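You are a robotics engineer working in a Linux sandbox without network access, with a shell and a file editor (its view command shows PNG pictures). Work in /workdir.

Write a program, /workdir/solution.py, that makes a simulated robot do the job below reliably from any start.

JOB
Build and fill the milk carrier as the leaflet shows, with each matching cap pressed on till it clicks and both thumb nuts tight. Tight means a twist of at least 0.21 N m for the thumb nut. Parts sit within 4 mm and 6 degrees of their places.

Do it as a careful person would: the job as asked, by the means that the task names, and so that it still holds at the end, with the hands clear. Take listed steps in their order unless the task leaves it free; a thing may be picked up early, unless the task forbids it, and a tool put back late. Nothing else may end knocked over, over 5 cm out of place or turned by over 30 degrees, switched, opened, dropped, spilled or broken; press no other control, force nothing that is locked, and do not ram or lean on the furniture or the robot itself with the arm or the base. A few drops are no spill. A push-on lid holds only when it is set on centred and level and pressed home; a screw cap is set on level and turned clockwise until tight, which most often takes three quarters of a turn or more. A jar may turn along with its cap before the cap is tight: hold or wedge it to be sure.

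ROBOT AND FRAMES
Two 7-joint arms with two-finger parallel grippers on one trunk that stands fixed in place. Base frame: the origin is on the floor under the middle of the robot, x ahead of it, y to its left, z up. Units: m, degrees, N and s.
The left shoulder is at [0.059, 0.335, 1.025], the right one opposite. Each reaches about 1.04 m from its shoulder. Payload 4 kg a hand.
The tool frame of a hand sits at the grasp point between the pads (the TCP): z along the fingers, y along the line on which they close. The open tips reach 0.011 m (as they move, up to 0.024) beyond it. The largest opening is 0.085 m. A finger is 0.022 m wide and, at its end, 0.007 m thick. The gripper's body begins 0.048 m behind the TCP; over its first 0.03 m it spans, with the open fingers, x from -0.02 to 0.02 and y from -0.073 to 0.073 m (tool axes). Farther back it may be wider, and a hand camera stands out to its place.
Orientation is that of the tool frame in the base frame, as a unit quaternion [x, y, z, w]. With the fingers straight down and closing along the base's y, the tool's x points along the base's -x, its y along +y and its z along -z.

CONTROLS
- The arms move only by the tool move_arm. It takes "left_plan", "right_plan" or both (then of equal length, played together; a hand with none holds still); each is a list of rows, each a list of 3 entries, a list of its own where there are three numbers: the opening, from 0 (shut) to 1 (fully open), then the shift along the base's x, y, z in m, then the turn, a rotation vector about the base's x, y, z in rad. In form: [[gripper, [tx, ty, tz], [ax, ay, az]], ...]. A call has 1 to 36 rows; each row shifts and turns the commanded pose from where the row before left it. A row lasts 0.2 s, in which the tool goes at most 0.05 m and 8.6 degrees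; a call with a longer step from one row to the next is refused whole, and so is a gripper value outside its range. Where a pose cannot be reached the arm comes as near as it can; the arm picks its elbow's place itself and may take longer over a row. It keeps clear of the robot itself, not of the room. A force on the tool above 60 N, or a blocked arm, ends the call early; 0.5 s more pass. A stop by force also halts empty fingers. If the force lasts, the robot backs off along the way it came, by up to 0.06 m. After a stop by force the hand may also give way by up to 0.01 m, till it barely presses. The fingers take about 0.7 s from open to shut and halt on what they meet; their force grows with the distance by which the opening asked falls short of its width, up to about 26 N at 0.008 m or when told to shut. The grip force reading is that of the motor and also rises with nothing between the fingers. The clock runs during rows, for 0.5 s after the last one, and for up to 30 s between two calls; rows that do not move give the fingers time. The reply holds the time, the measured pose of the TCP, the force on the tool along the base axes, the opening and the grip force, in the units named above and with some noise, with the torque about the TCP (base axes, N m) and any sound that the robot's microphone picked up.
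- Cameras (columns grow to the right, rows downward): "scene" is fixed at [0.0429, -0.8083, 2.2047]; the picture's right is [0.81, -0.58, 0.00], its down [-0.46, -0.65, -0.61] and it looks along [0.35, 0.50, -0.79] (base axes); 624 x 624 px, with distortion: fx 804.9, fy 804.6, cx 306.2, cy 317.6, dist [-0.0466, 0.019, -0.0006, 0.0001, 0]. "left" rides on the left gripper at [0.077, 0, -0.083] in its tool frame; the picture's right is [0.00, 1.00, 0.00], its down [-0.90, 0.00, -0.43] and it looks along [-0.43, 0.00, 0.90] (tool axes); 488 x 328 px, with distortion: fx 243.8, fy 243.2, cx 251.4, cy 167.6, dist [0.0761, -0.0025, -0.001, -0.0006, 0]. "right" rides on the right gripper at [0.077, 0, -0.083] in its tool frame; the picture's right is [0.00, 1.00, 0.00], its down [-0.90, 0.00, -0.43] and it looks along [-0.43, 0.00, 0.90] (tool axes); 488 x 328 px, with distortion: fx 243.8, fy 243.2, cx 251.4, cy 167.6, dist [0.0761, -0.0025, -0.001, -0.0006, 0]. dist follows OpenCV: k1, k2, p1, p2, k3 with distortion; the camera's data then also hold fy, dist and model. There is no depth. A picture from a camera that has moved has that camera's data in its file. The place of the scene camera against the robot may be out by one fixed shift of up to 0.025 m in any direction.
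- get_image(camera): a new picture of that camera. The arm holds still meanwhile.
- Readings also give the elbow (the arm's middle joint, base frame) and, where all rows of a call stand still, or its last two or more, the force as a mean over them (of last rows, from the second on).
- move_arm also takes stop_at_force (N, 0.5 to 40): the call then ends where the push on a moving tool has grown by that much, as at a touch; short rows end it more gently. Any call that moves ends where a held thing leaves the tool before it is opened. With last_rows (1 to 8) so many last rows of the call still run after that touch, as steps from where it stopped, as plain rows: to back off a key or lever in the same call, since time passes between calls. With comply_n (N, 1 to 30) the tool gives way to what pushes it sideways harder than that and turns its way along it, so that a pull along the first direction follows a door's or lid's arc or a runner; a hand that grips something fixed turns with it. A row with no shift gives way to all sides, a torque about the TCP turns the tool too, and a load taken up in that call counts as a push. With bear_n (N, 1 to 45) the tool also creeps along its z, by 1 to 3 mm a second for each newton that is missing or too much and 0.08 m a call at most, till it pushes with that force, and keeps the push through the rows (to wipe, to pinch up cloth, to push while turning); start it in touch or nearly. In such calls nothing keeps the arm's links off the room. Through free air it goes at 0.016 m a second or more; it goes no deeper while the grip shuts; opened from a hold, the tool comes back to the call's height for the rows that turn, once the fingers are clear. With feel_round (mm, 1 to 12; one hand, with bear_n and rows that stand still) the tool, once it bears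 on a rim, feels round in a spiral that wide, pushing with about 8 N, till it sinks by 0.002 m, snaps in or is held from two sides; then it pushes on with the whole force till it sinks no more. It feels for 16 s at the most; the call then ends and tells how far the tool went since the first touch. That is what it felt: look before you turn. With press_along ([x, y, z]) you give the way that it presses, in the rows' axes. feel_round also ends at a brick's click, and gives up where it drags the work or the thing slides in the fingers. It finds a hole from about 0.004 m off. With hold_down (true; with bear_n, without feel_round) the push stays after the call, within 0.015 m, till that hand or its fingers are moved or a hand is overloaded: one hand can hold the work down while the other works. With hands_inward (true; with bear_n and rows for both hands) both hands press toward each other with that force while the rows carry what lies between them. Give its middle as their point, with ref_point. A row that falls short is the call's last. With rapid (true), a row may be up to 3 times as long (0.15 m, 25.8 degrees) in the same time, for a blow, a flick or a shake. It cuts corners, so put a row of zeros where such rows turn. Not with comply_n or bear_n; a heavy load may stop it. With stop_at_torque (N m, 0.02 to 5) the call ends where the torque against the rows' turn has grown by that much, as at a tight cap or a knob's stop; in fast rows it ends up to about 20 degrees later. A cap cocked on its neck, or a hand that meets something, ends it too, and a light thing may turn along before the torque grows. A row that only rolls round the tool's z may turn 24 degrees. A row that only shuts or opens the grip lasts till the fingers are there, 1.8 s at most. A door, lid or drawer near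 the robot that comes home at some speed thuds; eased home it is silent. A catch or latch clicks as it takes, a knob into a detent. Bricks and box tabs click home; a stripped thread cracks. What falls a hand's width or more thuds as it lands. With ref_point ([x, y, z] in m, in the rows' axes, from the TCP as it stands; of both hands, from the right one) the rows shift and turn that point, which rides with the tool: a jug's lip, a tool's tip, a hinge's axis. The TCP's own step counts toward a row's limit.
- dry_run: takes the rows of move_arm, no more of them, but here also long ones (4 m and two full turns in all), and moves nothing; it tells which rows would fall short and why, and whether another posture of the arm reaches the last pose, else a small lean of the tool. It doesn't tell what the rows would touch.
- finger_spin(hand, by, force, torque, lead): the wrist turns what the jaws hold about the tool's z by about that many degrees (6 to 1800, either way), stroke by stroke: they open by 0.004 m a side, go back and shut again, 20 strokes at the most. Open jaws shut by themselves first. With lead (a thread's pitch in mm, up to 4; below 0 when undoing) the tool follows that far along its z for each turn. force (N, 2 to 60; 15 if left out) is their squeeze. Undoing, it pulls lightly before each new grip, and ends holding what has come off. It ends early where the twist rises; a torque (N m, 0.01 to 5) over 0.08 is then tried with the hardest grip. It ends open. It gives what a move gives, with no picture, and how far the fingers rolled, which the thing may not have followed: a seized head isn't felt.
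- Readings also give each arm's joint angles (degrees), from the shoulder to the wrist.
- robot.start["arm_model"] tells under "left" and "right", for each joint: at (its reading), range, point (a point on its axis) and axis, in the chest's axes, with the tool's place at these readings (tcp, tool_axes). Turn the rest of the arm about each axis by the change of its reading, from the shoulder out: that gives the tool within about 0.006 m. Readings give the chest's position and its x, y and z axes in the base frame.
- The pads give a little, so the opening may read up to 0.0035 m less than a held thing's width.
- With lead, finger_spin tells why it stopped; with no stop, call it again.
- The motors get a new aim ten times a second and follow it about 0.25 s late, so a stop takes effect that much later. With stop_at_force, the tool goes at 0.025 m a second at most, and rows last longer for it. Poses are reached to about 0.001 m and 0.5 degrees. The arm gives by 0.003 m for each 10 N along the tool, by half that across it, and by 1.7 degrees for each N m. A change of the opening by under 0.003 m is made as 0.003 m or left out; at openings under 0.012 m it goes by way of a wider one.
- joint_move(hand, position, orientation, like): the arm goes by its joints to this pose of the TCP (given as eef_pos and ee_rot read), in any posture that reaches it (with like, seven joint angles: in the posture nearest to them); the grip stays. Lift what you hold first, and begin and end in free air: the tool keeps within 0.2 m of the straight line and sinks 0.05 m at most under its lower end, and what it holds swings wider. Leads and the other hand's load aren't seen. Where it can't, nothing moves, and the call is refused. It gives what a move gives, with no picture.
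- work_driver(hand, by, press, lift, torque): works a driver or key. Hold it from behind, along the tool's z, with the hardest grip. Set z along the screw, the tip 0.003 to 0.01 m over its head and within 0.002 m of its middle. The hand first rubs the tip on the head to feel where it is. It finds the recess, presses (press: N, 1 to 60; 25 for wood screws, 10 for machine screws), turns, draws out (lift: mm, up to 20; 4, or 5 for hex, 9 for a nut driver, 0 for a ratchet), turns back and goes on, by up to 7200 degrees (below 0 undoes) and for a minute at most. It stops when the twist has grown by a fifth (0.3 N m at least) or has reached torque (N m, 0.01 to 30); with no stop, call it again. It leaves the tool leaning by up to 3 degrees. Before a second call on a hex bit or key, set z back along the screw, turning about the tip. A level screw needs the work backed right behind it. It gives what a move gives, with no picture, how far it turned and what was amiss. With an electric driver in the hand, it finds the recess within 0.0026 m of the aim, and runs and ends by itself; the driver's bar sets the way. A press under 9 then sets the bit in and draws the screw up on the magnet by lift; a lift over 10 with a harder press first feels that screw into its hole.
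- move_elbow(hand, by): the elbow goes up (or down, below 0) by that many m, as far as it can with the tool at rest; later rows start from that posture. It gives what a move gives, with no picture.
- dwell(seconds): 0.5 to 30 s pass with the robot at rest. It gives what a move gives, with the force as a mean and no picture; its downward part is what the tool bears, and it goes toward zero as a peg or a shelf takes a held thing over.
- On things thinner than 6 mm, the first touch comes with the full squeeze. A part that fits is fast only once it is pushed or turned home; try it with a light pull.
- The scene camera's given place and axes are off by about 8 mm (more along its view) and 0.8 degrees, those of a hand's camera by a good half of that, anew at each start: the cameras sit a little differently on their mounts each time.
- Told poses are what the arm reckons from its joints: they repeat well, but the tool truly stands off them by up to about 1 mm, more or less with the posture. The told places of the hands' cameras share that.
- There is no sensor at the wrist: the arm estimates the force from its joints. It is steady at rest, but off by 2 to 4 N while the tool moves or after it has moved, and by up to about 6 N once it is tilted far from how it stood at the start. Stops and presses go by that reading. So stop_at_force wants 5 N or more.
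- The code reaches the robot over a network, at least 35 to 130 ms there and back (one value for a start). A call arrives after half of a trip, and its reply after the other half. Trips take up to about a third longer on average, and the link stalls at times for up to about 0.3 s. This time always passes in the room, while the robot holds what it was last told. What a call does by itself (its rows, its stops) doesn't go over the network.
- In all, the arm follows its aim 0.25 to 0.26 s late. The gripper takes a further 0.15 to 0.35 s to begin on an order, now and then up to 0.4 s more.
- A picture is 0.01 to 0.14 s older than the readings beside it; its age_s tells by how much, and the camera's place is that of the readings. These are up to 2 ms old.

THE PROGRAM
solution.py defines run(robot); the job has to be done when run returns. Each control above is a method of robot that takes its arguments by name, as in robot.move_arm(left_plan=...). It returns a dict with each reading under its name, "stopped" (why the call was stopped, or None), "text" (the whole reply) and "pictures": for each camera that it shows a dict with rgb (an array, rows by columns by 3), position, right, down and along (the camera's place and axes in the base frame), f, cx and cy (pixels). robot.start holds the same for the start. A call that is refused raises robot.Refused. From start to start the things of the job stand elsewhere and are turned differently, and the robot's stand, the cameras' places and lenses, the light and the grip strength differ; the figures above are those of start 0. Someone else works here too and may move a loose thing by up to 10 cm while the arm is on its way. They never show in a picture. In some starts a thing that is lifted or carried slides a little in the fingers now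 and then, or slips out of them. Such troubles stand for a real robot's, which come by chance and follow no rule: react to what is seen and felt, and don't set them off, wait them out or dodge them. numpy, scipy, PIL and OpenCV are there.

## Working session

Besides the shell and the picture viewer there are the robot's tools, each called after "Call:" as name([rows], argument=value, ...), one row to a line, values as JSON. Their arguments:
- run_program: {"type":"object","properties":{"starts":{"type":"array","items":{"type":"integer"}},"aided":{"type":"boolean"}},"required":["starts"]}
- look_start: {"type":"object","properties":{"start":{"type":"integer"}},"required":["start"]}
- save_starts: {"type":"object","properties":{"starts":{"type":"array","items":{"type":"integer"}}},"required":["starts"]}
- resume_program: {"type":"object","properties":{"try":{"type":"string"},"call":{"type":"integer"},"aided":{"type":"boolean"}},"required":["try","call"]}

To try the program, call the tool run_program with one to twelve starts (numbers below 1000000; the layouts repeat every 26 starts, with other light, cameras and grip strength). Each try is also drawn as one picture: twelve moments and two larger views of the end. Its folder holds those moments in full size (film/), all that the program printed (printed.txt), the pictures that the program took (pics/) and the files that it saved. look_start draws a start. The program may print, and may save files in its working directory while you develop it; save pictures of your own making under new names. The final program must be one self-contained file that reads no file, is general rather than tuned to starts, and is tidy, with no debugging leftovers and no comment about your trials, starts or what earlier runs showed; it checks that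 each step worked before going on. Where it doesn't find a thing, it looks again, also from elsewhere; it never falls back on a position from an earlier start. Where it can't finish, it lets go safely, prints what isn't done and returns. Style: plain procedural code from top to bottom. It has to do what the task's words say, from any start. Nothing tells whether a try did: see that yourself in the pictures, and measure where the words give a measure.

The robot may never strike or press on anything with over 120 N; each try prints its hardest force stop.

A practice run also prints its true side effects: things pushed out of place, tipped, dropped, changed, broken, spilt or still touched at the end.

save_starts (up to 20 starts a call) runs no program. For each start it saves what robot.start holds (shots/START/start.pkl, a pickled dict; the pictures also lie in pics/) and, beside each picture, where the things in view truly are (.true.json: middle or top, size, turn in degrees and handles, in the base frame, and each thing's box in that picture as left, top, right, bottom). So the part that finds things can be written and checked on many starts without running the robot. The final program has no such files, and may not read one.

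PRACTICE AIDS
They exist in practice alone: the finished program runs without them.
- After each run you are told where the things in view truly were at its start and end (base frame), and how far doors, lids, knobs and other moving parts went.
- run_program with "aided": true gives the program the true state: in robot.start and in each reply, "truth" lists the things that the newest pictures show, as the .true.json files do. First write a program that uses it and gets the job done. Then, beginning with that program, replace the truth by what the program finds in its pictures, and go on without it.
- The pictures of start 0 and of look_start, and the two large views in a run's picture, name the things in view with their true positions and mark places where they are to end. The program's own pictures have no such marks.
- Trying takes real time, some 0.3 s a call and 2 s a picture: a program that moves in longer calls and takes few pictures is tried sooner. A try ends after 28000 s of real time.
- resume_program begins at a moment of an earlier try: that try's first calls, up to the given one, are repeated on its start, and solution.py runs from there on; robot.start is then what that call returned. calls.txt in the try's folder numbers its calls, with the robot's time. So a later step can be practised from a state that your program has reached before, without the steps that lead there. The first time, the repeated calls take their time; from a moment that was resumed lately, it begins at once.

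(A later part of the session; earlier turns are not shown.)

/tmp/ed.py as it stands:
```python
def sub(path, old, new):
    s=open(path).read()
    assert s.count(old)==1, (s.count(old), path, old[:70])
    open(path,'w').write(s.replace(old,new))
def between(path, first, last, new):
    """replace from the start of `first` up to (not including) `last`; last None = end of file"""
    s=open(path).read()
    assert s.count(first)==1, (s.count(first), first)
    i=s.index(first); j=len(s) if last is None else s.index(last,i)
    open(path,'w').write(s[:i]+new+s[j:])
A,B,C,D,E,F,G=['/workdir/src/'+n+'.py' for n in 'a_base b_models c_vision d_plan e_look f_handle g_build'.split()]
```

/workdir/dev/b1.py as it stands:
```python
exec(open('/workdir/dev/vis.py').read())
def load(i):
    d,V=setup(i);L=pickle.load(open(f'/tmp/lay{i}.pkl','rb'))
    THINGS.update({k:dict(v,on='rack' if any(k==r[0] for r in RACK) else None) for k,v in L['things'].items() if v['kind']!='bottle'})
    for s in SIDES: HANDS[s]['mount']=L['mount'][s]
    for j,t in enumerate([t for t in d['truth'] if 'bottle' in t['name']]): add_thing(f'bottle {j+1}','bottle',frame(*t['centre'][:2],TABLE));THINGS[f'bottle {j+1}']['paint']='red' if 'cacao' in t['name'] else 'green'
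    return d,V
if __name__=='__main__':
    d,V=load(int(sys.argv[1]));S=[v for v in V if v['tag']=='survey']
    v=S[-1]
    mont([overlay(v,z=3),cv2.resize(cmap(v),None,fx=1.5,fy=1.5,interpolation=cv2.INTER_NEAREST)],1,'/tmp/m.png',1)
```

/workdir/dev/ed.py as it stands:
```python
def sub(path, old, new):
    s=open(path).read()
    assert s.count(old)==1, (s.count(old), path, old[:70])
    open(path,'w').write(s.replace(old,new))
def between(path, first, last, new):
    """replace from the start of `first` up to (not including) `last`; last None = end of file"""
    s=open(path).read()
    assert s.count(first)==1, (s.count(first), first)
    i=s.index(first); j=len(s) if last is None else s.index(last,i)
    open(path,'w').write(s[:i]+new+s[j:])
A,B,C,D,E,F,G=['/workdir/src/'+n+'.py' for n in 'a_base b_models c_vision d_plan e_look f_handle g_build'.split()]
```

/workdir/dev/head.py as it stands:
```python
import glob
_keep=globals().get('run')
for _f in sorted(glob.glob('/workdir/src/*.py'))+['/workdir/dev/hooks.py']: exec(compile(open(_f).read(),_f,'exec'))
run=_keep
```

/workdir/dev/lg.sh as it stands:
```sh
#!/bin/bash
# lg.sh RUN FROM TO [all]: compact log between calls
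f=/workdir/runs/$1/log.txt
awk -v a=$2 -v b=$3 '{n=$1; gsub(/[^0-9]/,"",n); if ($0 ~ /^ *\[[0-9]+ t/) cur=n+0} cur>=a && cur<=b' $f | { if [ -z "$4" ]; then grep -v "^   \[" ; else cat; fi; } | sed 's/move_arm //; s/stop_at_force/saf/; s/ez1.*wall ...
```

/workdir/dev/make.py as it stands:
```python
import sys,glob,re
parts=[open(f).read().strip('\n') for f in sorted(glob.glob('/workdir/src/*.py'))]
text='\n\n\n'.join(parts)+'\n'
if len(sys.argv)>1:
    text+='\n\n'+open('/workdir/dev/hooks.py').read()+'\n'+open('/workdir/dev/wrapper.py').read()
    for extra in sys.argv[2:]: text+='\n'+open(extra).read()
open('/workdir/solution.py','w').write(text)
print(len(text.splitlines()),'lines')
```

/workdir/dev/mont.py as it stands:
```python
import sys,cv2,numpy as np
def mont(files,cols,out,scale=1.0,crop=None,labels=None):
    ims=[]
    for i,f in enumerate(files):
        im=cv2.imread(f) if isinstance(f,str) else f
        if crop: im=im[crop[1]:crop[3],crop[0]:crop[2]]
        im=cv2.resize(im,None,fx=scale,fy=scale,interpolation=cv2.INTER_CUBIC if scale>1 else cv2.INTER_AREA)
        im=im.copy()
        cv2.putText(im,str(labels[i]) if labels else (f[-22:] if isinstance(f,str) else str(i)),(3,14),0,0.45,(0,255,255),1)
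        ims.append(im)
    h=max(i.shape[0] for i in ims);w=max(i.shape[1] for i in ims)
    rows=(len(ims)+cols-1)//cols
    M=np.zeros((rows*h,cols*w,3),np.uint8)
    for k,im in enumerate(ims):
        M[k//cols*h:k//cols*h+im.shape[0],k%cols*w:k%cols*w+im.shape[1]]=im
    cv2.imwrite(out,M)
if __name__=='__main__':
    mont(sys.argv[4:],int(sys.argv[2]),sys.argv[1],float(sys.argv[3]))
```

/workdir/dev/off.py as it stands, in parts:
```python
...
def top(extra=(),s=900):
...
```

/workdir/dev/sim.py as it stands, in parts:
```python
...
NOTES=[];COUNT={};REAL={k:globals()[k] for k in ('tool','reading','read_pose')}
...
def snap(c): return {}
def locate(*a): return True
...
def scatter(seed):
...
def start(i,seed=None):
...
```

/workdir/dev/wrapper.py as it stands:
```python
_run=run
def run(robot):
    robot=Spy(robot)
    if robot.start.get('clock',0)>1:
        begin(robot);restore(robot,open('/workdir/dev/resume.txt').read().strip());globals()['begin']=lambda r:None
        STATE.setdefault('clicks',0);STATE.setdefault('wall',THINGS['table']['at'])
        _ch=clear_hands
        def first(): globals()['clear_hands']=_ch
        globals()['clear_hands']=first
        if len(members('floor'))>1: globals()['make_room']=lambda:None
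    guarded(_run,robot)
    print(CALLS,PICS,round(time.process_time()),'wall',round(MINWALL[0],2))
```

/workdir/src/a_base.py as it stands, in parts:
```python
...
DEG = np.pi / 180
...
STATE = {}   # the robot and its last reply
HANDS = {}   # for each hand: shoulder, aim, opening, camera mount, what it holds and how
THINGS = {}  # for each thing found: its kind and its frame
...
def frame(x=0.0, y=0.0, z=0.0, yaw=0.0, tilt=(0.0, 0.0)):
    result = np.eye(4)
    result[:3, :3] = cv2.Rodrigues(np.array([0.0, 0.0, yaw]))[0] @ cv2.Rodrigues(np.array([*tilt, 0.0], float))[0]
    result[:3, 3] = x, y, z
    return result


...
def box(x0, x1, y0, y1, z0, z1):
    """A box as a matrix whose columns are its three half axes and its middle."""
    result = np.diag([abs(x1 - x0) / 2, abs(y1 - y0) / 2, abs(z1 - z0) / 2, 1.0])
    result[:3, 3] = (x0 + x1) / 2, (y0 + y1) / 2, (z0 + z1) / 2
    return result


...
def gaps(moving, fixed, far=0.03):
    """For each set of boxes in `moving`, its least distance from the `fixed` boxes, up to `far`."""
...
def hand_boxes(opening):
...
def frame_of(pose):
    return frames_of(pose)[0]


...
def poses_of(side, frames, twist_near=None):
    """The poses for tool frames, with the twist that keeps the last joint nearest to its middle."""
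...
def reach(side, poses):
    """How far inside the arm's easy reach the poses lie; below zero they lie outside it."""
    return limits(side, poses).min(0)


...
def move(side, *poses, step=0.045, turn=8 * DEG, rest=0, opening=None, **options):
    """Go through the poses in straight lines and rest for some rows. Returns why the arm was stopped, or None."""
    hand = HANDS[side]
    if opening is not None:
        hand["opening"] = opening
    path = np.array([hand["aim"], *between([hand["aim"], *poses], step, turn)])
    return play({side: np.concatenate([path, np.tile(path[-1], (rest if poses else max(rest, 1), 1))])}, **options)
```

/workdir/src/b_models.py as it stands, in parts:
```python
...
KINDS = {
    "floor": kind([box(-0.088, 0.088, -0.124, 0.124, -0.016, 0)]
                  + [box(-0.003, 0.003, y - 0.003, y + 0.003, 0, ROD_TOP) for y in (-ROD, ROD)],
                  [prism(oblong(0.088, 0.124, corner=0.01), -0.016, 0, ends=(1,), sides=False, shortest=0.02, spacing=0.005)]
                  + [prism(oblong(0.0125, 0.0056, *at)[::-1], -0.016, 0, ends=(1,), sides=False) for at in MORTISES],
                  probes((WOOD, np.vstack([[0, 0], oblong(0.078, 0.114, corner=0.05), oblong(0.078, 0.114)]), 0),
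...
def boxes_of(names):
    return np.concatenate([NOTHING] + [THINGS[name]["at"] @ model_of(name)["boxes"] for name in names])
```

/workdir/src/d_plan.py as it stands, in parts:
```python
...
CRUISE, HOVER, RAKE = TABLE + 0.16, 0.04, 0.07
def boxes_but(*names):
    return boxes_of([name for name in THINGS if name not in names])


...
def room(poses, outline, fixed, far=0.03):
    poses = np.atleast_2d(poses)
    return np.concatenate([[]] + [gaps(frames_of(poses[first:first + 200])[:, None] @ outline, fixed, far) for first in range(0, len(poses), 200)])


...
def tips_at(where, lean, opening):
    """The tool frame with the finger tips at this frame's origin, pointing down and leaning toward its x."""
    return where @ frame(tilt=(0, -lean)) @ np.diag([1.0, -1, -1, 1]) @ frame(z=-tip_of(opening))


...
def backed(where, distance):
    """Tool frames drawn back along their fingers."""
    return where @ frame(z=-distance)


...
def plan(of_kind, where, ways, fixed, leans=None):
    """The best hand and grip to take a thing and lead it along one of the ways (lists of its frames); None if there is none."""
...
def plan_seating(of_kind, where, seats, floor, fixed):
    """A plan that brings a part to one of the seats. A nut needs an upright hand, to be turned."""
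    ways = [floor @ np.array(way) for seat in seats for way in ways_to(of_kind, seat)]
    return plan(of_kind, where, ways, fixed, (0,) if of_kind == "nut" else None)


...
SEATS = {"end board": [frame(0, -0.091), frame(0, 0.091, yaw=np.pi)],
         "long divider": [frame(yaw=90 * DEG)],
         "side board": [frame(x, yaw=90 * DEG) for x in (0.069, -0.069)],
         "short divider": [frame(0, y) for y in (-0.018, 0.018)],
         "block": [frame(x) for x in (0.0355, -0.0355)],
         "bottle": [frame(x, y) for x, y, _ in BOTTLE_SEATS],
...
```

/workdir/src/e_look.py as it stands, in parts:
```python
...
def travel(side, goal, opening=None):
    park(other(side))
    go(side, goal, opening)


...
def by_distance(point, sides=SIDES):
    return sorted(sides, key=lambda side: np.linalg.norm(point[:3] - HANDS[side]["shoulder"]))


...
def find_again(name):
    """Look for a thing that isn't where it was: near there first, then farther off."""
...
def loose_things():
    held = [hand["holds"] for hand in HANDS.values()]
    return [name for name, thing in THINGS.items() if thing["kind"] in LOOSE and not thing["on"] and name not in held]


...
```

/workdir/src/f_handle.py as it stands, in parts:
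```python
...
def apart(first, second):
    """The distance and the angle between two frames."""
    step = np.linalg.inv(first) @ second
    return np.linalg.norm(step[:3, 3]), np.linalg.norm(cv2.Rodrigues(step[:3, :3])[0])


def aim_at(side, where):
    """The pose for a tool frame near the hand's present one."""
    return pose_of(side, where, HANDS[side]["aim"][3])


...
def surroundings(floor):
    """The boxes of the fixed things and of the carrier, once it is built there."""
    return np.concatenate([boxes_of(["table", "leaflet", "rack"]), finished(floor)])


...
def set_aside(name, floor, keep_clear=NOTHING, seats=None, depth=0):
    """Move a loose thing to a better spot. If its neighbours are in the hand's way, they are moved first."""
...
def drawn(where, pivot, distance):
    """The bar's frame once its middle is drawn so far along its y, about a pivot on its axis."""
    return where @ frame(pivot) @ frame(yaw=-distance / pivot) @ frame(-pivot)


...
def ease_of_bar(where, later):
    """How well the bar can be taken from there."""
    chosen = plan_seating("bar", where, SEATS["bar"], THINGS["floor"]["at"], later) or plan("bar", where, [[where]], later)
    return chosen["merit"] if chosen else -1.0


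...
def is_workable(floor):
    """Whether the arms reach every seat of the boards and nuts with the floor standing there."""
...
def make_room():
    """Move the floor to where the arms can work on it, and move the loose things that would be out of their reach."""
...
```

View /workdir/runs/024_start60/film.png

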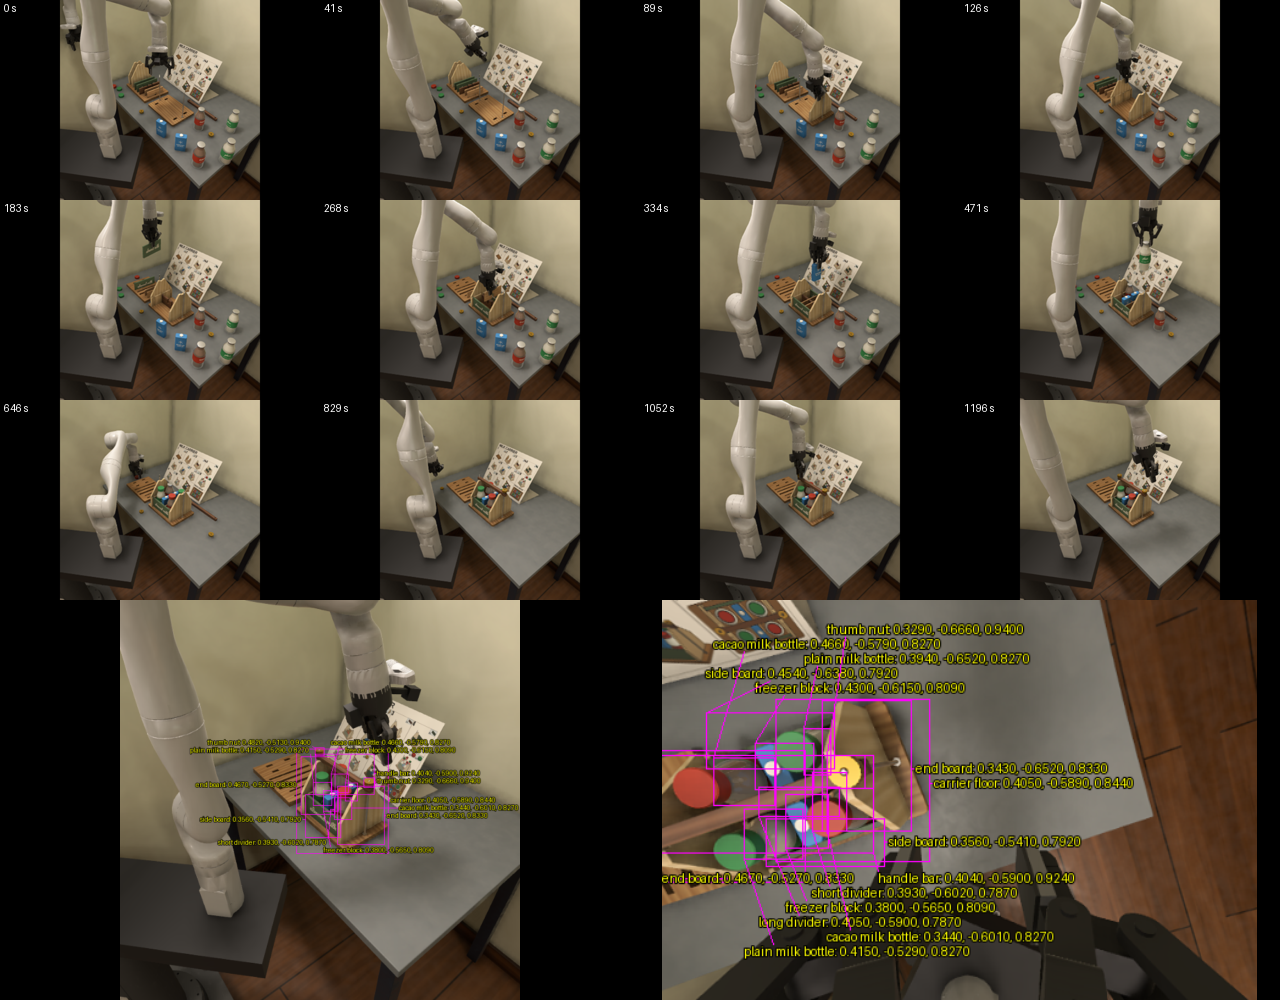

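```bash
cd /workdir; dev/lg.sh 024_start60 415 432; grep -c snap runs/024_start60/log.txt; grep -c "torque asked" runs/024_start60/log.txt; cat /tmp/sc1.txt | cut -c1-300 | tail -n +8
```

```text
[419 t822 p93] align nut 2 [93] 0.003 share 0.88 d [0.1,-0.2,0] rot[0,0,0]
[420 t824 p93] CHECKPOINT 420 aside
[420 t824 p93] TAKE nut 2 right 19.4 grip [0,0,25.7] rot[178.5,-23.5,0] to [481.2,-513.4,937.5] rot[0,0,-14.9]
[424 t827 p95] align nut 2 [95] 0.003 share 0.02 d [-0.5,2.3,0] rot[0,0,0]
[424 t827 p95] align nut 2 [95] 0.012 share 0.10 d [5.2,2.1,0] rot[0,0,0]
[424 t827 p95] FIND AGAIN nut 2
[426 t829 p96] search nut 2 [[602,-211]] 0.0s
[426 t829 p96] took False
[426 t829 p96] TAKE nut 2 right 19.4 grip [0,0,25.7] rot[178.5,23.5,0] to [481.2,-513.4,937.5] rot[0,0,-44.9]
[430 t832 p98] align nut 2 [98] 0.003 share 0.86 d [0.4,0.1,0] rot[0,0,0]
4
3
7 ok 81s A:block2 A:cap2 A:nut1 F rake | A:nut2
8 ok 25s | A:nut2
9 ok 29s A:cap2 F rake | A:nut1
10 ok 30s A:cap2 F rake |
11 ok 46s A:bottle3 F rake | A:nut1
12 ok 23s |
13 ok 29s A:cap1 A:cap3 F rake |
14 ok 28s A:cap2 F rake | across A:nut1
15 ok 21s A:bottle2 |
16 ok 26s A:block1 F rake |
17 ok 42s A:block1 A:cap3 A:nut2 F rake | A:nut1
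18 ok 32s A:bottle3 F rake A:nut2 |
19 ok 24s A:nut1 |
20 ok 28s A:cap1 A:cap4 A:nut2 F rake | A:nut1
21 ok 41s A:block2 A:nut1 A:nut2 A:bottle1 F rake |
22 ok 23s |
23 ok 24s | A:nut2
24 ok 28s A:block2 A:cap3 A:nut2 F rake |
25 ok 27s A:nut1 | A:nut2
0 ok 52s A:cap4 A:nut2 F rake | A:block1 A1:bottle1
1 ok 65s A:block1 A:cap4 A:nut2 F rake |
2 ok 39s A:block1 A:nut1 A:nut2 F rake |
3 ok 31s A:block2 A:cap1 A:nut2 F rake |
4 ok 28s A:block1 A:nut1 A:nut2 F rake | A:block2 across
5 ok 32s A:cap1 A:cap3 F rake | A:block1 across
6 TROUBLE 37s A:cap1 A:cap3 A:nut1 F rake | A:block2 across <the bar could not be seated @cap 4 ['<module>', 'build', 'seat_part']>
7 ok 65s A:block2 A:cap2 A:nut1 A:nut2 F rake |
8 ok 28s | A:nut2
9 ok 32s A:block1 A:cap2 A:nut1 F rake |
10 ok 46s A:cap2 A:cap4 F rake A:bottle2 |
11 ok 52s A:block2 A:bottle3 F rake | A:nut2
12 ok 25s | A:block2 across
13 ok 41s A:cap1 A:cap3 A:nut2 F rake | A:nut1
14 ok 30s A:cap2 A:nut1 F rake | A:block1 across
15 ok 23s A:bottle2 |
16 ok 32s A:block1 F rake A:bottle2 |
17 ok 33s A:block1 A:nut2 F rake | A:nut1
18 ok 35s A:block2 A:bottle3 F rake A:nut2 |
19 ok 24s A:nut1 |
20 ok 42s A:cap4 A:nut2 F rake | A:nut1
21 ok 36s A:block2 A:nut1 A:nut2 F rake |
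22 ok 24s |
23 ok 26s | A:nut1 A:nut2
24 ok 28s A:block2 A:cap3 A:nut2 F rake |
25 ok 25s | A:nut1 A:nut2
```

```bash
cd /workdir; cat > /tmp/q.py <<'E'
import sys;sys.argv=['x','-',0,0,4]
exec(open('/workdir/dev/sim.py').read())
exec(open('/workdir/dev/off.py').read().split('def loadv')[1].split('\n',2)[2].split('def fix_old')[0])
start(6,1);b0=boxes_of(['bar 1'])
make_room()
fl=THINGS['floor']['at'];later=np.concatenate([surroundings(fl), [fl @ box(-0.055, 0.055, -0.07, 0.07, 0, 0.145)]])
print(ease_of_bar(THINGS['bar 1']['at'],later));im=top([(b0,(0,255,255))])
T,H=pickle.load(open('/tmp/simfail6.pkl','rb'));THINGS.update(T)
w=THINGS['bar 1']['at'];print(w[:3,3],ease_of_bar(w,later),ease_of_bar(w,boxes_but('bar 1')))
mont([im[:,:800],top()[:,:800]],2,'/tmp/m.png',0.7)
E
python3 /tmp/q.py
```

```text
-1.0
[0.804  0.1544 0.74  ] -1.0 -1.0
```

View /tmp/m.png

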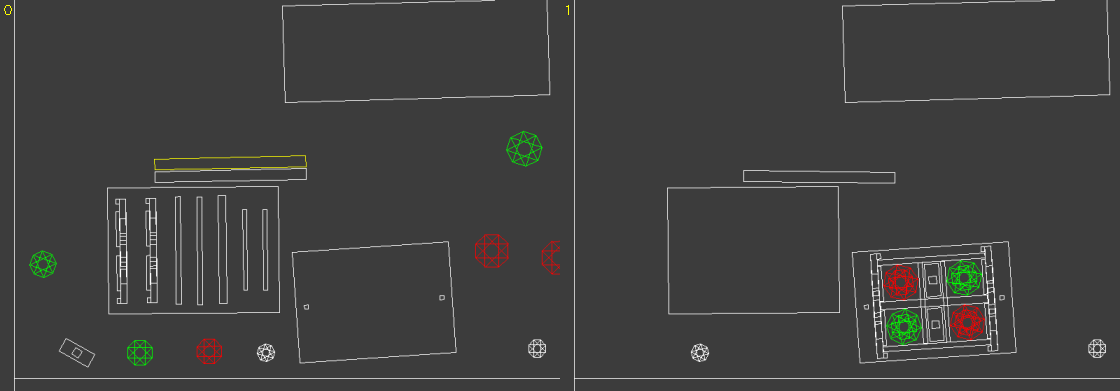

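```bash
cd /workdir; python3 - <<'E'
exec(open('/workdir/dev/ed.py').read())
between(F,'def drawn(','def is_workable(','''def ease_of_bar(where, later):
    """How well the bar can be taken from there."""
    chosen = plan_seating("bar", where, SEATS["bar"], THINGS["floor"]["at"], later) or plan("bar", where, [[where]], later)
    return chosen["merit"] if chosen else -1.0


def drawings(where, later):
    """Ways to draw the bar along its y, about pivots on its axis: how well it can be taken after each, and its frames."""
    for pivot in (10, 0.25, -0.25, 0.12, -0.12):
        for distance in np.arange(0.01, min(0.2, 0.6 * abs(pivot)), 0.01):
            frames = np.array([where @ frame(pivot, yaw=-part / pivot) @ frame(-pivot) for part in np.linspace(0, distance, 6)])
            if gaps(frames[None, -1:] @ KINDS["bar"]["boxes"], later[2:])[0] < 0.004:
                break
            ease = ease_of_bar(frames[-1], later)
            yield ease - 0.02 * distance, frames, RAKE
            if ease > 0.015:
                break


def pushings(where, later):
    """The same for ways to push it along its length, to where it can then be drawn."""
    for distance in (-0.15, -0.1, -0.05, 0.05, 0.1, 0.15):
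        frames = np.array([where @ frame(part) for part in np.linspace(0, distance, 6)])
        if gaps(frames[None, 1:] @ KINDS["bar"]["boxes"], later[2:])[0] > -0.004:
            yield max([-1.0] + [way[0] for way in drawings(frames[-1], later)]) - 0.003 - 0.02 * abs(distance), frames, 0.0


def sliding_path(side, frames, opening, fixed):
    """Poses that lead the bar through the frames, with open fingers behind it or shut ones at its end; None if there is no room."""
    best, most = None, 0.0015
    way = np.array([0, 1] if opening else [np.sign((np.linalg.inv(frames[0]) @ frames[-1])[0, 3]), 0])
    frames = [frames[0] @ frame(*-0.006 * way), *frames, frames[-1] @ frame(*-0.004 * way)]
    for place, first, last in itertools.product((0, -0.02, 0.02) if opening else (-0.133 * way[0],), range(10, 46, 5), range(0, 41, 10)):
        stops = []
        for where, lean in zip(frames, np.array([first, *np.linspace(first, last, len(frames) - 2), last]) * DEG):
            behind = way[1] * (0.0085 + 0.011 * np.tan(lean) + 0.011 * np.cos(lean))
            stops.append(tips_at(where @ frame(place, -behind, 0.003 + 0.011 * np.sin(lean), -90 * DEG), lean, opening))
        path = poses_of(side, np.array([backed(stops[0], HOVER), *stops, backed(stops[-1], HOVER)]))
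        inside = reach(side, path).min()
        if inside > 0.002:
            merit = min(room(path, hand_boxes(opening), fixed, 0.004).min(), inside) - 0.001 * first * DEG - 0.002 * abs(place)
            if merit > most:
                best, most = path, merit
    return best


def choose_slide(name, ways, least):
    """The best of the ways that a hand can follow: the loose things in its way, the bar's frames, the hand, its path and its opening."""
    options = []
    for merit, frames, opening in ways:
        in_way = [each for each in loose_things() if each != name and gaps(boxes_of([each])[None], frames @ KINDS["bar"]["boxes"][0])[0] < 0.012]
        options += [(merit - 0.003 * len(in_way), in_way, frames, opening)] * (merit > least)
    for _, in_way, frames, opening in sorted(options, key=lambda option: -option[0])[:15]:
        for side in by_distance(frames[-1, :3, 3], STATE["sides"]):
            path = sliding_path(side, frames, opening, boxes_but(name, *in_way))
            if path is not None:
                return in_way, frames, side, path, opening
    return None


def draw_in(name, later):
    """Where the bar lies too far off to be taken, slide it nearer with the finger tips."""
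    for _ in range(8):
        if THINGS[name]["at"][:2, 1] @ THINGS[name]["at"][:2, 3] > 0:
            THINGS[name]["at"] = THINGS[name]["at"] @ frame(yaw=np.pi)
        where = THINGS[name]["at"]
        ease = ease_of_bar(where, later)
        slide = ease < 0.01 and (choose_slide(name, drawings(where, later), max(ease, 0) + 0.003)
                                 or ease < 0.004 and choose_slide(name, pushings(where, later), max(ease, -0.003)))
        if not slide:
            return
        in_way, frames, side, path, opening = slide
        if in_way:
            set_aside(in_way[0], THINGS["floor"]["at"], frames @ KINDS["bar"]["boxes"][0])
            continue
        travel(side, path[0], opening)
        views = [snap(side)]
        if locate(name, views) and apart(where, THINGS[name]["at"])[0] < 0.004:
            move(side, *path[1:-1], step=0.005, turn=3 * DEG, stop_at_force=10)
            move(side, aim_at(side, backed(frame_of(HANDS[side]["aim"]), HOVER)), step=0.01, rest=1)
            THINGS[name]["at"], views = frames[-1], [snap(side)]
        if not locate(name, views):
            find_again(name)


''')
p='/workdir/dev/sim.py'
between(p,'_rp=rake_path','def scatter(','''_cs=choose_slide
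def choose_slide(*a):
    COUNT['now']='bar 1';r=_cs(*a)
    if r: NOTES.append('rake' if r[-1] else 'PUSH')
    return r
''')
E
cat > /tmp/q.py <<'E'
import sys;sys.argv=['x','-',0,0,4]
exec(open('/workdir/dev/sim.py').read())
exec(open('/workdir/dev/off.py').read().split('def loadv')[1].split('\n',2)[2].split('def fix_old')[0])
ims=[]
for seed in (1,2):
    t=time.time();start(6,seed);b0=boxes_of(['bar 1'])
    make_room()
    fl=THINGS['floor']['at'];later=np.concatenate([surroundings(fl), [fl @ box(-0.055, 0.055, -0.07, 0.07, 0, 0.145)]])
    print(ease_of_bar(THINGS['bar 1']['at'],later),NOTES,time.time()-t);ims.append(top([(b0,(0,255,255))])[:,:800])
mont(ims,2,'/tmp/m.png',0.7)
E
python3 /tmp/q.py
```

```text
Traceback (most recent call last):
  File "/tmp/q.py", line 7, in <module>
    make_room()
    ~~~~~~~~~^^
  File "/workdir/src/f_handle.py", line 350, in make_room
    draw_in(name, later)
    ~~~~~~~^^^^^^^^^^^^^
  File "/workdir/src/f_handle.py", line 255, in draw_in
    slide = ease < 0.01 and (choose_slide(name, drawings(where, later), max(ease, 0) + 0.003)
                             ~~~~~~~~~~~~^^^^^^^^^^^^^^^^^^^^^^^^^^^^^^^^^^^^^^^^^^^^^^^^^^^^
  File "<string>", line 45, in choose_slide
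  File "/workdir/src/f_handle.py", line 239, in choose_slide
    options += [(merit - 0.003 * len(in_way), in_way, frames, opening)] * (merit > least)
               ~~~~~~~~~~~~~~~~~~~~~~~~~~~~~~~~~~~~~~~~~~~~~~~~~~~~~~~~~^~~~~~~~~~~~~~~~~
TypeError: can't multiply sequence by non-int of type 'numpy.bool'
```

```bash
cd /workdir; python3 - <<'E'
exec(open('/workdir/dev/ed.py').read())
sub(F,'''        options += [(merit - 0.003 * len(in_way), in_way, frames, opening)] * (merit > least)
''','''        if merit > least:
            options.append((merit - 0.003 * len(in_way), in_way, frames, opening))
''')
E
python3 /tmp/q.py
```

```text
-1.0 ['A:block1', 'across', 'A:cap1', 'A:cap3', 'A:nut1', 'F'] 21.952785968780518
-1.0 ['A:cap1', 'A:cap3', 'A:nut1', 'F'] 19.741240739822388
```

View /tmp/m.png

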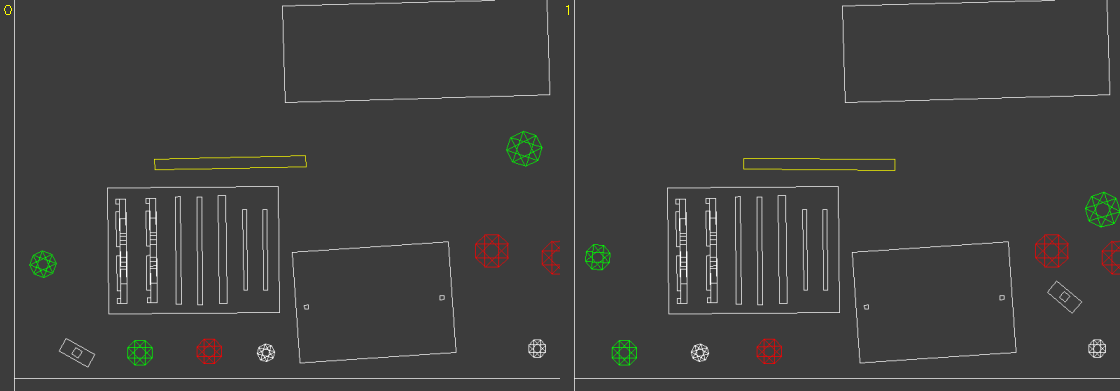

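```bash
cd /workdir; sed -i 's/later\[2:\]/later[later[:, 2, 3] > TABLE]/' src/f_handle.py; export OMP_NUM_THREADS=1; python3 dev/sim.py 6,6 1 1 4 | head -1 & python3 dev/sim.py 6,32 1 2 4 2>&1 | head -1; wait
```

```text
6 ok 47s A:cap1 A:cap3 A:nut1 F | A:block2 across PUSH rake
6 ok 47s A:block1 across A:cap1 A:cap3 A:nut1 F | PUSH rakeTraceback (most recent call last):
  File "/workdir/dev/sim.py", line 79, in <module>
    print(i,res,f"{time.process_time()-t:.0f}s",' '.join(dict.fromkeys(NOTES)),flush=True)
    ~~~~~^^^^^^^^^^^^^^^^^^^^^^^^^^^^^^^^^^^^^^^^^^^^^^^^^^^^^^^^^^^^^^^^^^^^^^^^^^^^^^^^^
BrokenPipeError: [Errno 32] Broken pipe
Exception ignored on flushing sys.stdout:
BrokenPipeError: [Errno 32] Broken pipe
```

```bash
cd /workdir; python3 dev/make.py dev; export OMP_NUM_THREADS=1; nohup sh -c 'python3 dev/sim.py 0 1 3 13; python3 dev/sim.py 0 1 4 13' > /tmp/sc1.txt 2>&1 &
```

```text
2014 lines
```

Call:
run_program(starts=[78,79,81,82,83,84])

```text
start 78: the program ran to its end; ended at 461 s after 251 calls; force stops 0; side effects: none; picture: runs/025_start78/film.png
truly, at the start (base frame, m): carrier floor middle [0.697, 0.019, 0.844], turned -92.0 degrees; end board middle [0.756, 0.425, 0.835], turned -91.0 degrees; side board middle [0.753, 0.334, 0.78], turned -1.0 degrees; short divider middle [0.751, 0.228, 0.775], turned -91.0 degrees; freezer block middle [0.607, -0.35, 0.792], turned 117.0 degrees; end board middle [0.754, 0.377, 0.835], turned -91.0 degrees; side board middle [0.752, 0.3, 0.78], turned -1.0 degrees; short divider middle [0.75, 0.196, 0.775], turned -91.0 degrees; freezer block middle [0.765, -0.275, 0.792], turned -89.0 degrees; long divider middle [0.751, 0.264, 0.775], turned -1.0 degrees;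 handle bar middle [0.826, 0.037, 0.748], turned -89.0 degrees; plain milk bottle middle [0.693, -0.352, 0.81], turned 51.0 degrees; cacao milk bottle middle [0.706, -0.207, 0.81], turned 111.0 degrees; cacao milk bottle middle [0.617, -0.241, 0.81], turned 54.0 degrees; plain milk bottle middle [0.804, -0.158, 0.81], turned -90.0 degrees; thumb nut middle [0.549, -0.106, 0.748], turned -88.0 degrees
truly, at the end (base frame, m): carrier floor middle [0.604, 0.024, 0.844], turned -86.0 degrees; end board middle [0.599, 0.112, 0.833], turned 94.0 degrees; side board middle [0.753, 0.334, 0.78], turned -1.0 degrees; short divider middle [0.75, 0.224, 0.775], turned -91.0 degrees; freezer block middle [0.607, -0.35, 0.792], turned 117.0 degrees; end board middle [0.61, -0.064, 0.833], turned -86.0 degrees; side board middle [0.752, 0.3, 0.78], turned -1.0 degrees; short divider middle [0.75, 0.196, 0.775], turned -91.0 degrees; freezer block middle [0.765, -0.275, 0.792], turned -89.0 degrees; long divider middle [0.751, 0.248, 0.777], turned -1.0 degrees; handle bar middle [0.795, 0.033, 0.748], turned -76.0 degrees; plain milk bottle middle [0.693, -0.352, 0.81], turned 51.0 degrees; cacao milk bottle middle [0.706, -0.207, 0.81], turned 111.0 degrees; cacao milk bottle middle [0.617, -0.241, 0.81], turned 54.0 degrees; plain milk bottle middle [0.804, -0.158, 0.81], turned -90.0 degrees; thumb nut middle [0.524, -0.379, 0.748], turned -118.0 degrees
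DROP long divider 169 z 296
FS long divider 174
FA long divider 185
DROP cap 1 211 z 35
FS cap 1 216
FA cap 1 227
TROUBLE 246 the long divider could not be moved to a better place
TROUBLE 249 the long divider could not be moved to a better place
TROUBLE 250 the long divider could not be moved to a better place
TROUBLE 251 the long divider could not be moved to a better place
Not finished: the long divider could not be moved to a better place. Not in place: 1 x long divider, 2 x side board, 2 x short divider, 2 x block, 4 x bottle, 4 x cap, 1 x bar, 2 x nut. The thumb nuts are not known to be tight.
[251] [64] 110 wall 0.19

start 79: the program ran to its end; ended at 1446 s after 622 calls; force stops 0; side effects: none; picture: runs/025_start79/film.png
truly, at the start (base frame, m): carrier floor middle [0.714, -0.01, 0.844], turned -94.0 degrees; end board middle [0.765, 0.395, 0.835], turned -95.0 degrees; side board middle [0.757, 0.304, 0.78], turned -5.0 degrees; short divider middle [0.749, 0.198, 0.775], turned -95.0 degrees; freezer block middle [0.537, 0.012, 0.792], turned -137.0 degrees; end board middle [0.761, 0.347, 0.835], turned -95.0 degrees; side board middle [0.755, 0.27, 0.78], turned -5.0 degrees; short divider middle [0.746, 0.167, 0.775], turned -95.0 degrees; freezer block middle [0.756, -0.21, 0.792], turned 126.0 degrees; long divider middle [0.752, 0.234, 0.775], turned -5.0 degrees; handle bar middle [0.861, -0.057, 0.748], turned -92.0 degrees; plain milk bottle middle [0.632, -0.219, 0.81], turned -82.0 degrees; cacao milk bottle middle [0.566, -0.312, 0.81], turned 36.0 degrees; cacao milk bottle middle [0.806, -0.325, 0.81], turned -79.0 degrees; plain milk bottle middle [0.644, -0.402, 0.81], turned -4.0 degrees; thumb nut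 middle [0.569, 0.09, 0.748], turned -23.0 degrees
truly, at the end (base frame, m): carrier floor middle [0.605, -0.001, 0.844], turned -86.0 degrees; end board middle [0.599, 0.087, 0.833], turned 94.0 degrees; side board middle [0.536, -0.006, 0.792], turned -86.0 degrees; short divider middle [0.607, -0.02, 0.787], turned -86.0 degrees; freezer block middle [0.57, -0.005, 0.809], turned -86.0 degrees; end board middle [0.611, -0.09, 0.833], turned -86.0 degrees; side board middle [0.674, 0.002, 0.792], turned -86.0 degrees; short divider middle [0.604, 0.016, 0.787], turned -86.0 degrees; freezer block middle [0.64, 0.001, 0.809], turned 94.0 degrees; long divider middle [0.605, -0.002, 0.787], turned -86.0 degrees; handle bar middle [0.605, -0.001, 0.924], turned -87.0 degrees; plain milk bottle middle [0.644, -0.05, 0.827], turned -34.0 degrees; cacao milk bottle middle [0.573, -0.055, 0.827], turned 129.0 degrees; cacao milk bottle middle [0.637, 0.051, 0.827], turned 0.0 degrees; plain milk bottle middle [0.567, 0.047, 0.827], turned 60.0 degrees; thumb nut middle [0.612, -0.109, 0.94], turned -33.0 degrees
FA bar 1 124
[622] [122] 124 wall 0.13

start 81: the program ran to its end; ended at 606 s after 351 calls; force stops 0; side effects: carry cross0 on the floor; picture: runs/025_start81/film.png
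truly, at the start (base frame, m): carrier floor middle [0.718, -0.091, 0.844], turned -86.0 degrees; end board middle [0.705, 0.333, 0.835], turned -102.0 degrees; side board middle [0.687, 0.244, 0.78], turned -12.0 degrees; short divider middle [0.665, 0.14, 0.775], turned -102.0 degrees; freezer block middle [0.679, -0.439, 0.792], turned 2.0 degrees; end board middle [0.695, 0.286, 0.835], turned -102.0 degrees; side board middle [0.68, 0.211, 0.78], turned -12.0 degrees; short divider middle [0.659, 0.109, 0.775], turned -102.0 degrees; freezer block middle [0.517, -0.092, 0.792], turned -112.0 degrees; long divider middle [0.672, 0.176, 0.775], turned -12.0 degrees; handle bar middle [0.854, -0.038, 0.748], turned -97.0 degrees; plain milk bottle middle [0.627, -0.284, 0.81], turned 5.0 degrees; cacao milk bottle middle [0.77, -0.391, 0.81], turned -37.0 degrees; cacao milk bottle middle [0.582, -0.395, 0.81], turned 68.0 degrees; plain milk bottle middle [0.521, -0.486, 0.81], turned -41.0 degrees; thumb nut middle [0.582, -0.119, 0.748], turned 149.0 degrees
truly, at the end (base frame, m): carrier floor middle [0.614, -0.08, 0.844], turned -91.0 degrees; end board middle [0.616, 0.008, 0.833], turned 89.0 degrees; side board middle [0.546, -0.08, 0.792], turned -91.0 degrees; short divider middle [0.217, 0.312, 0.003], turned -93.0 degrees; freezer block middle [0.679, -0.439, 0.792], turned 2.0 degrees; end board middle [0.613, -0.169, 0.833], turned -91.0 degrees; side board middle [0.683, -0.082, 0.792], turned -91.0 degrees; short divider middle [0.615, -0.099, 0.787], turned -91.0 degrees; freezer block middle [0.526, 0.381, 0.792], turned 0.0 degrees; long divider middle [0.615, -0.081, 0.787], turned -91.0 degrees; handle bar middle [0.824, -0.031, 0.748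], turned -108.0 degrees; plain milk bottle middle [0.627, -0.284, 0.81], turned 5.0 degrees; cacao milk bottle middle [0.77, -0.391, 0.81], turned -37.0 degrees; cacao milk bottle middle [0.582, -0.395, 0.81], turned 68.0 degrees; plain milk bottle middle [0.521, -0.486, 0.81], turned -41.0 degrees; thumb nut middle [0.683, -0.36, 0.748], turned 74.0 degrees
FA floor 290
WD 296
DROP short divider 2 302 z 247
FS short divider 2 307
FA short divider 2 313
TROUBLE 345 the short divider could not be moved to a better place
TROUBLE 349 the short divider could not be moved to a better place
TROUBLE 350 the short divider could not be moved to a better place
TROUBLE 351 the short divider could not be moved to a better place
Not finished: the short divider could not be moved to a better place. Not in place: 1 x short divider, 2 x block, 4 x bottle, 4 x cap, 1 x bar, 2 x nut. The thumb nuts are not known to be tight.
[351] [73] 84 wall 0.14

start 82: the program ran to its end; ended at 1156 s after 665 calls; force stops 0; side effects: none; picture: runs/025_start82/film.png
truly, at the start (base frame, m): carrier floor middle [0.703, -0.03, 0.844], turned -90.0 degrees; end board middle [0.712, 0.362, 0.835], turned -90.0 degrees; side board middle [0.712, 0.271, 0.78], turned 0.0 degrees; short divider middle [0.712, 0.165, 0.775], turned -90.0 degrees; freezer block middle [0.876, -0.352, 0.792], turned 8.0 degrees; end board middle [0.712, 0.314, 0.835], turned -90.0 degrees; side board middle [0.712, 0.237, 0.78], turned 0.0 degrees; short divider middle [0.712, 0.133, 0.775], turned -90.0 degrees; freezer block middle [0.548, -0.04, 0.792], turned 99.0 degrees; long divider middle [0.712, 0.201, 0.775], turned 0.0 degrees; handle bar middle [0.848, -0.032, 0.748],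 turned -85.0 degrees; plain milk bottle middle [0.71, -0.242, 0.81], turned 12.0 degrees; cacao milk bottle middle [0.532, -0.351, 0.81], turned -94.0 degrees; cacao milk bottle middle [0.735, -0.329, 0.81], turned 101.0 degrees; plain milk bottle middle [0.857, -0.214, 0.81], turned -87.0 degrees; thumb nut middle [0.621, -0.232, 0.748], turned -72.0 degrees
truly, at the end (base frame, m): carrier floor middle [0.604, -0.039, 0.844], turned -86.0 degrees; end board middle [0.599, 0.049, 0.833], turned 93.0 degrees; side board middle [0.673, -0.035, 0.792], turned -86.0 degrees; short divider middle [0.605, -0.057, 0.787], turned -86.0 degrees; freezer block middle [0.568, -0.041, 0.809], turned 94.0 degrees; end board middle [0.61, -0.127, 0.833], turned -87.0 degrees; side board middle [0.535, -0.043, 0.792], turned -87.0 degrees; short divider middle [0.603, -0.021, 0.787], turned -86.0 degrees; freezer block middle [0.639, -0.037, 0.809], turned 93.0 degrees; long divider middle [0.604, -0.039, 0.787], turned -86.0 degrees; handle bar middle [0.604, -0.039, 0.924], turned -87.0 degrees; plain milk bottle middle [0.642, -0.087, 0.827], turned 60.0 degrees; cacao milk bottle middle [0.573, -0.093, 0.827], turned 1.0 degrees; cacao milk bottle middle [0.638, 0.013, 0.827], turned -180.0 degrees; plain milk bottle middle [0.566, 0.01, 0.827], turned -39.0 degrees; thumb nut middle [0.611, -0.146, 0.94], turned 179.0 degrees
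FA nut 2 83
DROP bottle 4 389 z 99
FS bottle 4 394
DROP bottle 3 454 z 56
FS bottle 3 459
DROP nut 1 596 z 238
FS nut 1 601
FA nut 1 605
DROP nut 2 647 z 189
FS nut 2 652
TROUBLE 662 the nut could not be moved to a better place
TROUBLE 665 the nut could not be moved to a better place
TROUBLE 665 the nut could not be moved to a better place
TROUBLE 665 the nut could not be moved to a better place
Not finished: the nut could not be moved to a better place. Not in place: 1 x nut. The thumb nuts are not known to be tight.
[665] [139] 102 wall 0.12

start 83: the program ran to its end; ended at 1342 s after 578 calls; force stops 0; side effects: none; picture: runs/025_start83/film.png
truly, at the start (base frame, m): carrier floor middle [0.697, 0.038, 0.844], turned -95.0 degrees; end board middle [0.75, 0.464, 0.835], turned -89.0 degrees; side board middle [0.752, 0.373, 0.78], turned 1.0 degrees; short divider middle [0.754, 0.267, 0.775], turned -89.0 degrees; freezer block middle [0.547, -0.142, 0.792], turned -133.0 degrees; end board middle [0.751, 0.416, 0.835], turned -89.0 degrees; side board middle [0.753, 0.339, 0.78], turned 1.0 degrees; short divider middle [0.755, 0.235, 0.775], turned -89.0 degrees; freezer block middle [0.793, -0.359, 0.792], turned 179.0 degrees; long divider middle [0.753, 0.303, 0.775], turned 1.0 degrees; handle bar middle [0.863, -0.011, 0.748], turned -90.0 degrees; plain milk bottle middle [0.564, -0.256, 0.81], turned 41.0 degrees; cacao milk bottle middle [0.68, -0.274, 0.81], turned 78.0 degrees; cacao milk bottle middle [0.887, -0.249, 0.81], turned -128.0 degrees; plain milk bottle middle [0.581, -0.344, 0.81], turned -75.0 degrees; thumb nut middle [0.707, -0.173, 0.748], turned -141.0 degrees
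truly, at the end (base frame, m): carrier floor middle [0.605, 0.059, 0.844], turned -86.0 degrees; end board middle [0.599, 0.147, 0.833], turned 94.0 degrees; side board middle [0.536, 0.053, 0.792], turned -86.0 degrees; freezer block middle [0.64, 0.061, 0.809], turned -87.0 degrees; end board middle [0.611, -0.029, 0.833], turned -86.0 degrees; side board middle [0.674, 0.063, 0.792], turned -86.0 degrees; short divider middle [0.604, 0.076, 0.787], turned -86.0 degrees; freezer block middle [0.568, 0.056, 0.809], turned -86.0 degrees; long divider middle [0.605, 0.058, 0.787], turned -86.0 degrees; handle bar middle [0.605, 0.059, 0.924], turned -86.0 degrees; plain milk bottle middle [0.566, 0.106, 0.827], turned 90.0 degrees; cacao milk bottle middle [0.637, 0.111, 0.827], turned 157.0 degrees; plain milk bottle middle [0.644, 0.011, 0.827], turned 1.0 degrees; thumb nut middle [0.613, -0.049, 0.94], turned -122.0 degrees; thumb nut middle [0.597, 0.167, 0.94], turned 166.0 degrees; green cap middle [0.566, 0.106, 0.893], turned -169.0 degrees
FA bar 1 102
[578] [119] 88 wall 0.19

start 84: the program ran to its end; ended at 1477 s after 662 calls; force stops 0; side effects: none; picture: runs/025_start84/film.png
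truly, at the start (base frame, m): carrier floor middle [0.703, -0.03, 0.844], turned -90.0 degrees; end board middle [0.686, 0.374, 0.835], turned -89.0 degrees; side board middle [0.687, 0.283, 0.78], turned 1.0 degrees; short divider middle [0.688, 0.177, 0.775], turned -89.0 degrees; freezer block middle [0.542, -0.19, 0.792], turned -37.0 degrees; end board middle [0.686, 0.326, 0.835], turned -89.0 degrees; side board middle [0.687, 0.249, 0.78], turned 1.0 degrees; short divider middle [0.688, 0.145, 0.775], turned -89.0 degrees; freezer block middle [0.764, -0.349, 0.792], turned -78.0 degrees; long divider middle [0.687, 0.213, 0.775], turned 1.0 degrees; handle bar middle [0.831, 0.114, 0.748], turned 95.0 degrees; plain milk bottle middle [0.815, -0.23, 0.81], turned -100.0 degrees; cacao milk bottle middle [0.675, -0.321, 0.81], turned -55.0 degrees; cacao milk bottle middle [0.686, -0.215, 0.81], turned -167.0 degrees; plain milk bottle middle [0.578, -0.359, 0.81], turned -159.0 degrees; thumb nut middle [0.552, -0.047, 0.748], turned 66.0 degrees
truly, at the end (base frame, m): carrier floor middle [0.605, -0.027, 0.844], turned -86.0 degrees; end board middle [0.599, 0.06, 0.833], turned 94.0 degrees; side board middle [0.674, -0.023, 0.792], turned -86.0 degrees; short divider middle [0.606, -0.045, 0.787], turned -84.0 degrees; freezer block middle [0.569, -0.03, 0.809], turned -86.0 degrees; end board middle [0.611, -0.115, 0.833], turned -86.0 degrees; side board middle [0.536, -0.033, 0.792], turned -86.0 degrees; short divider middle [0.603, -0.01, 0.787], turned -86.0 degrees; freezer block middle [0.64, -0.024, 0.809], turned -83.0 degrees; long divider middle [0.604, -0.027, 0.787], turned -86.0 degrees; handle bar middle [0.605, -0.028, 0.924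], turned 94.0 degrees; plain milk bottle middle [0.567, 0.021, 0.827], turned -52.0 degrees; cacao milk bottle middle [0.638, 0.025, 0.827], turned 24.0 degrees; cacao milk bottle middle [0.574, -0.08, 0.827], turned -87.0 degrees; plain milk bottle middle [0.642, -0.074, 0.827], turned -102.0 degrees; thumb nut middle [0.597, 0.08, 0.94], turned -13.0 degrees
FA cap 4 97
[662] [129] 147 wall 0.11
```

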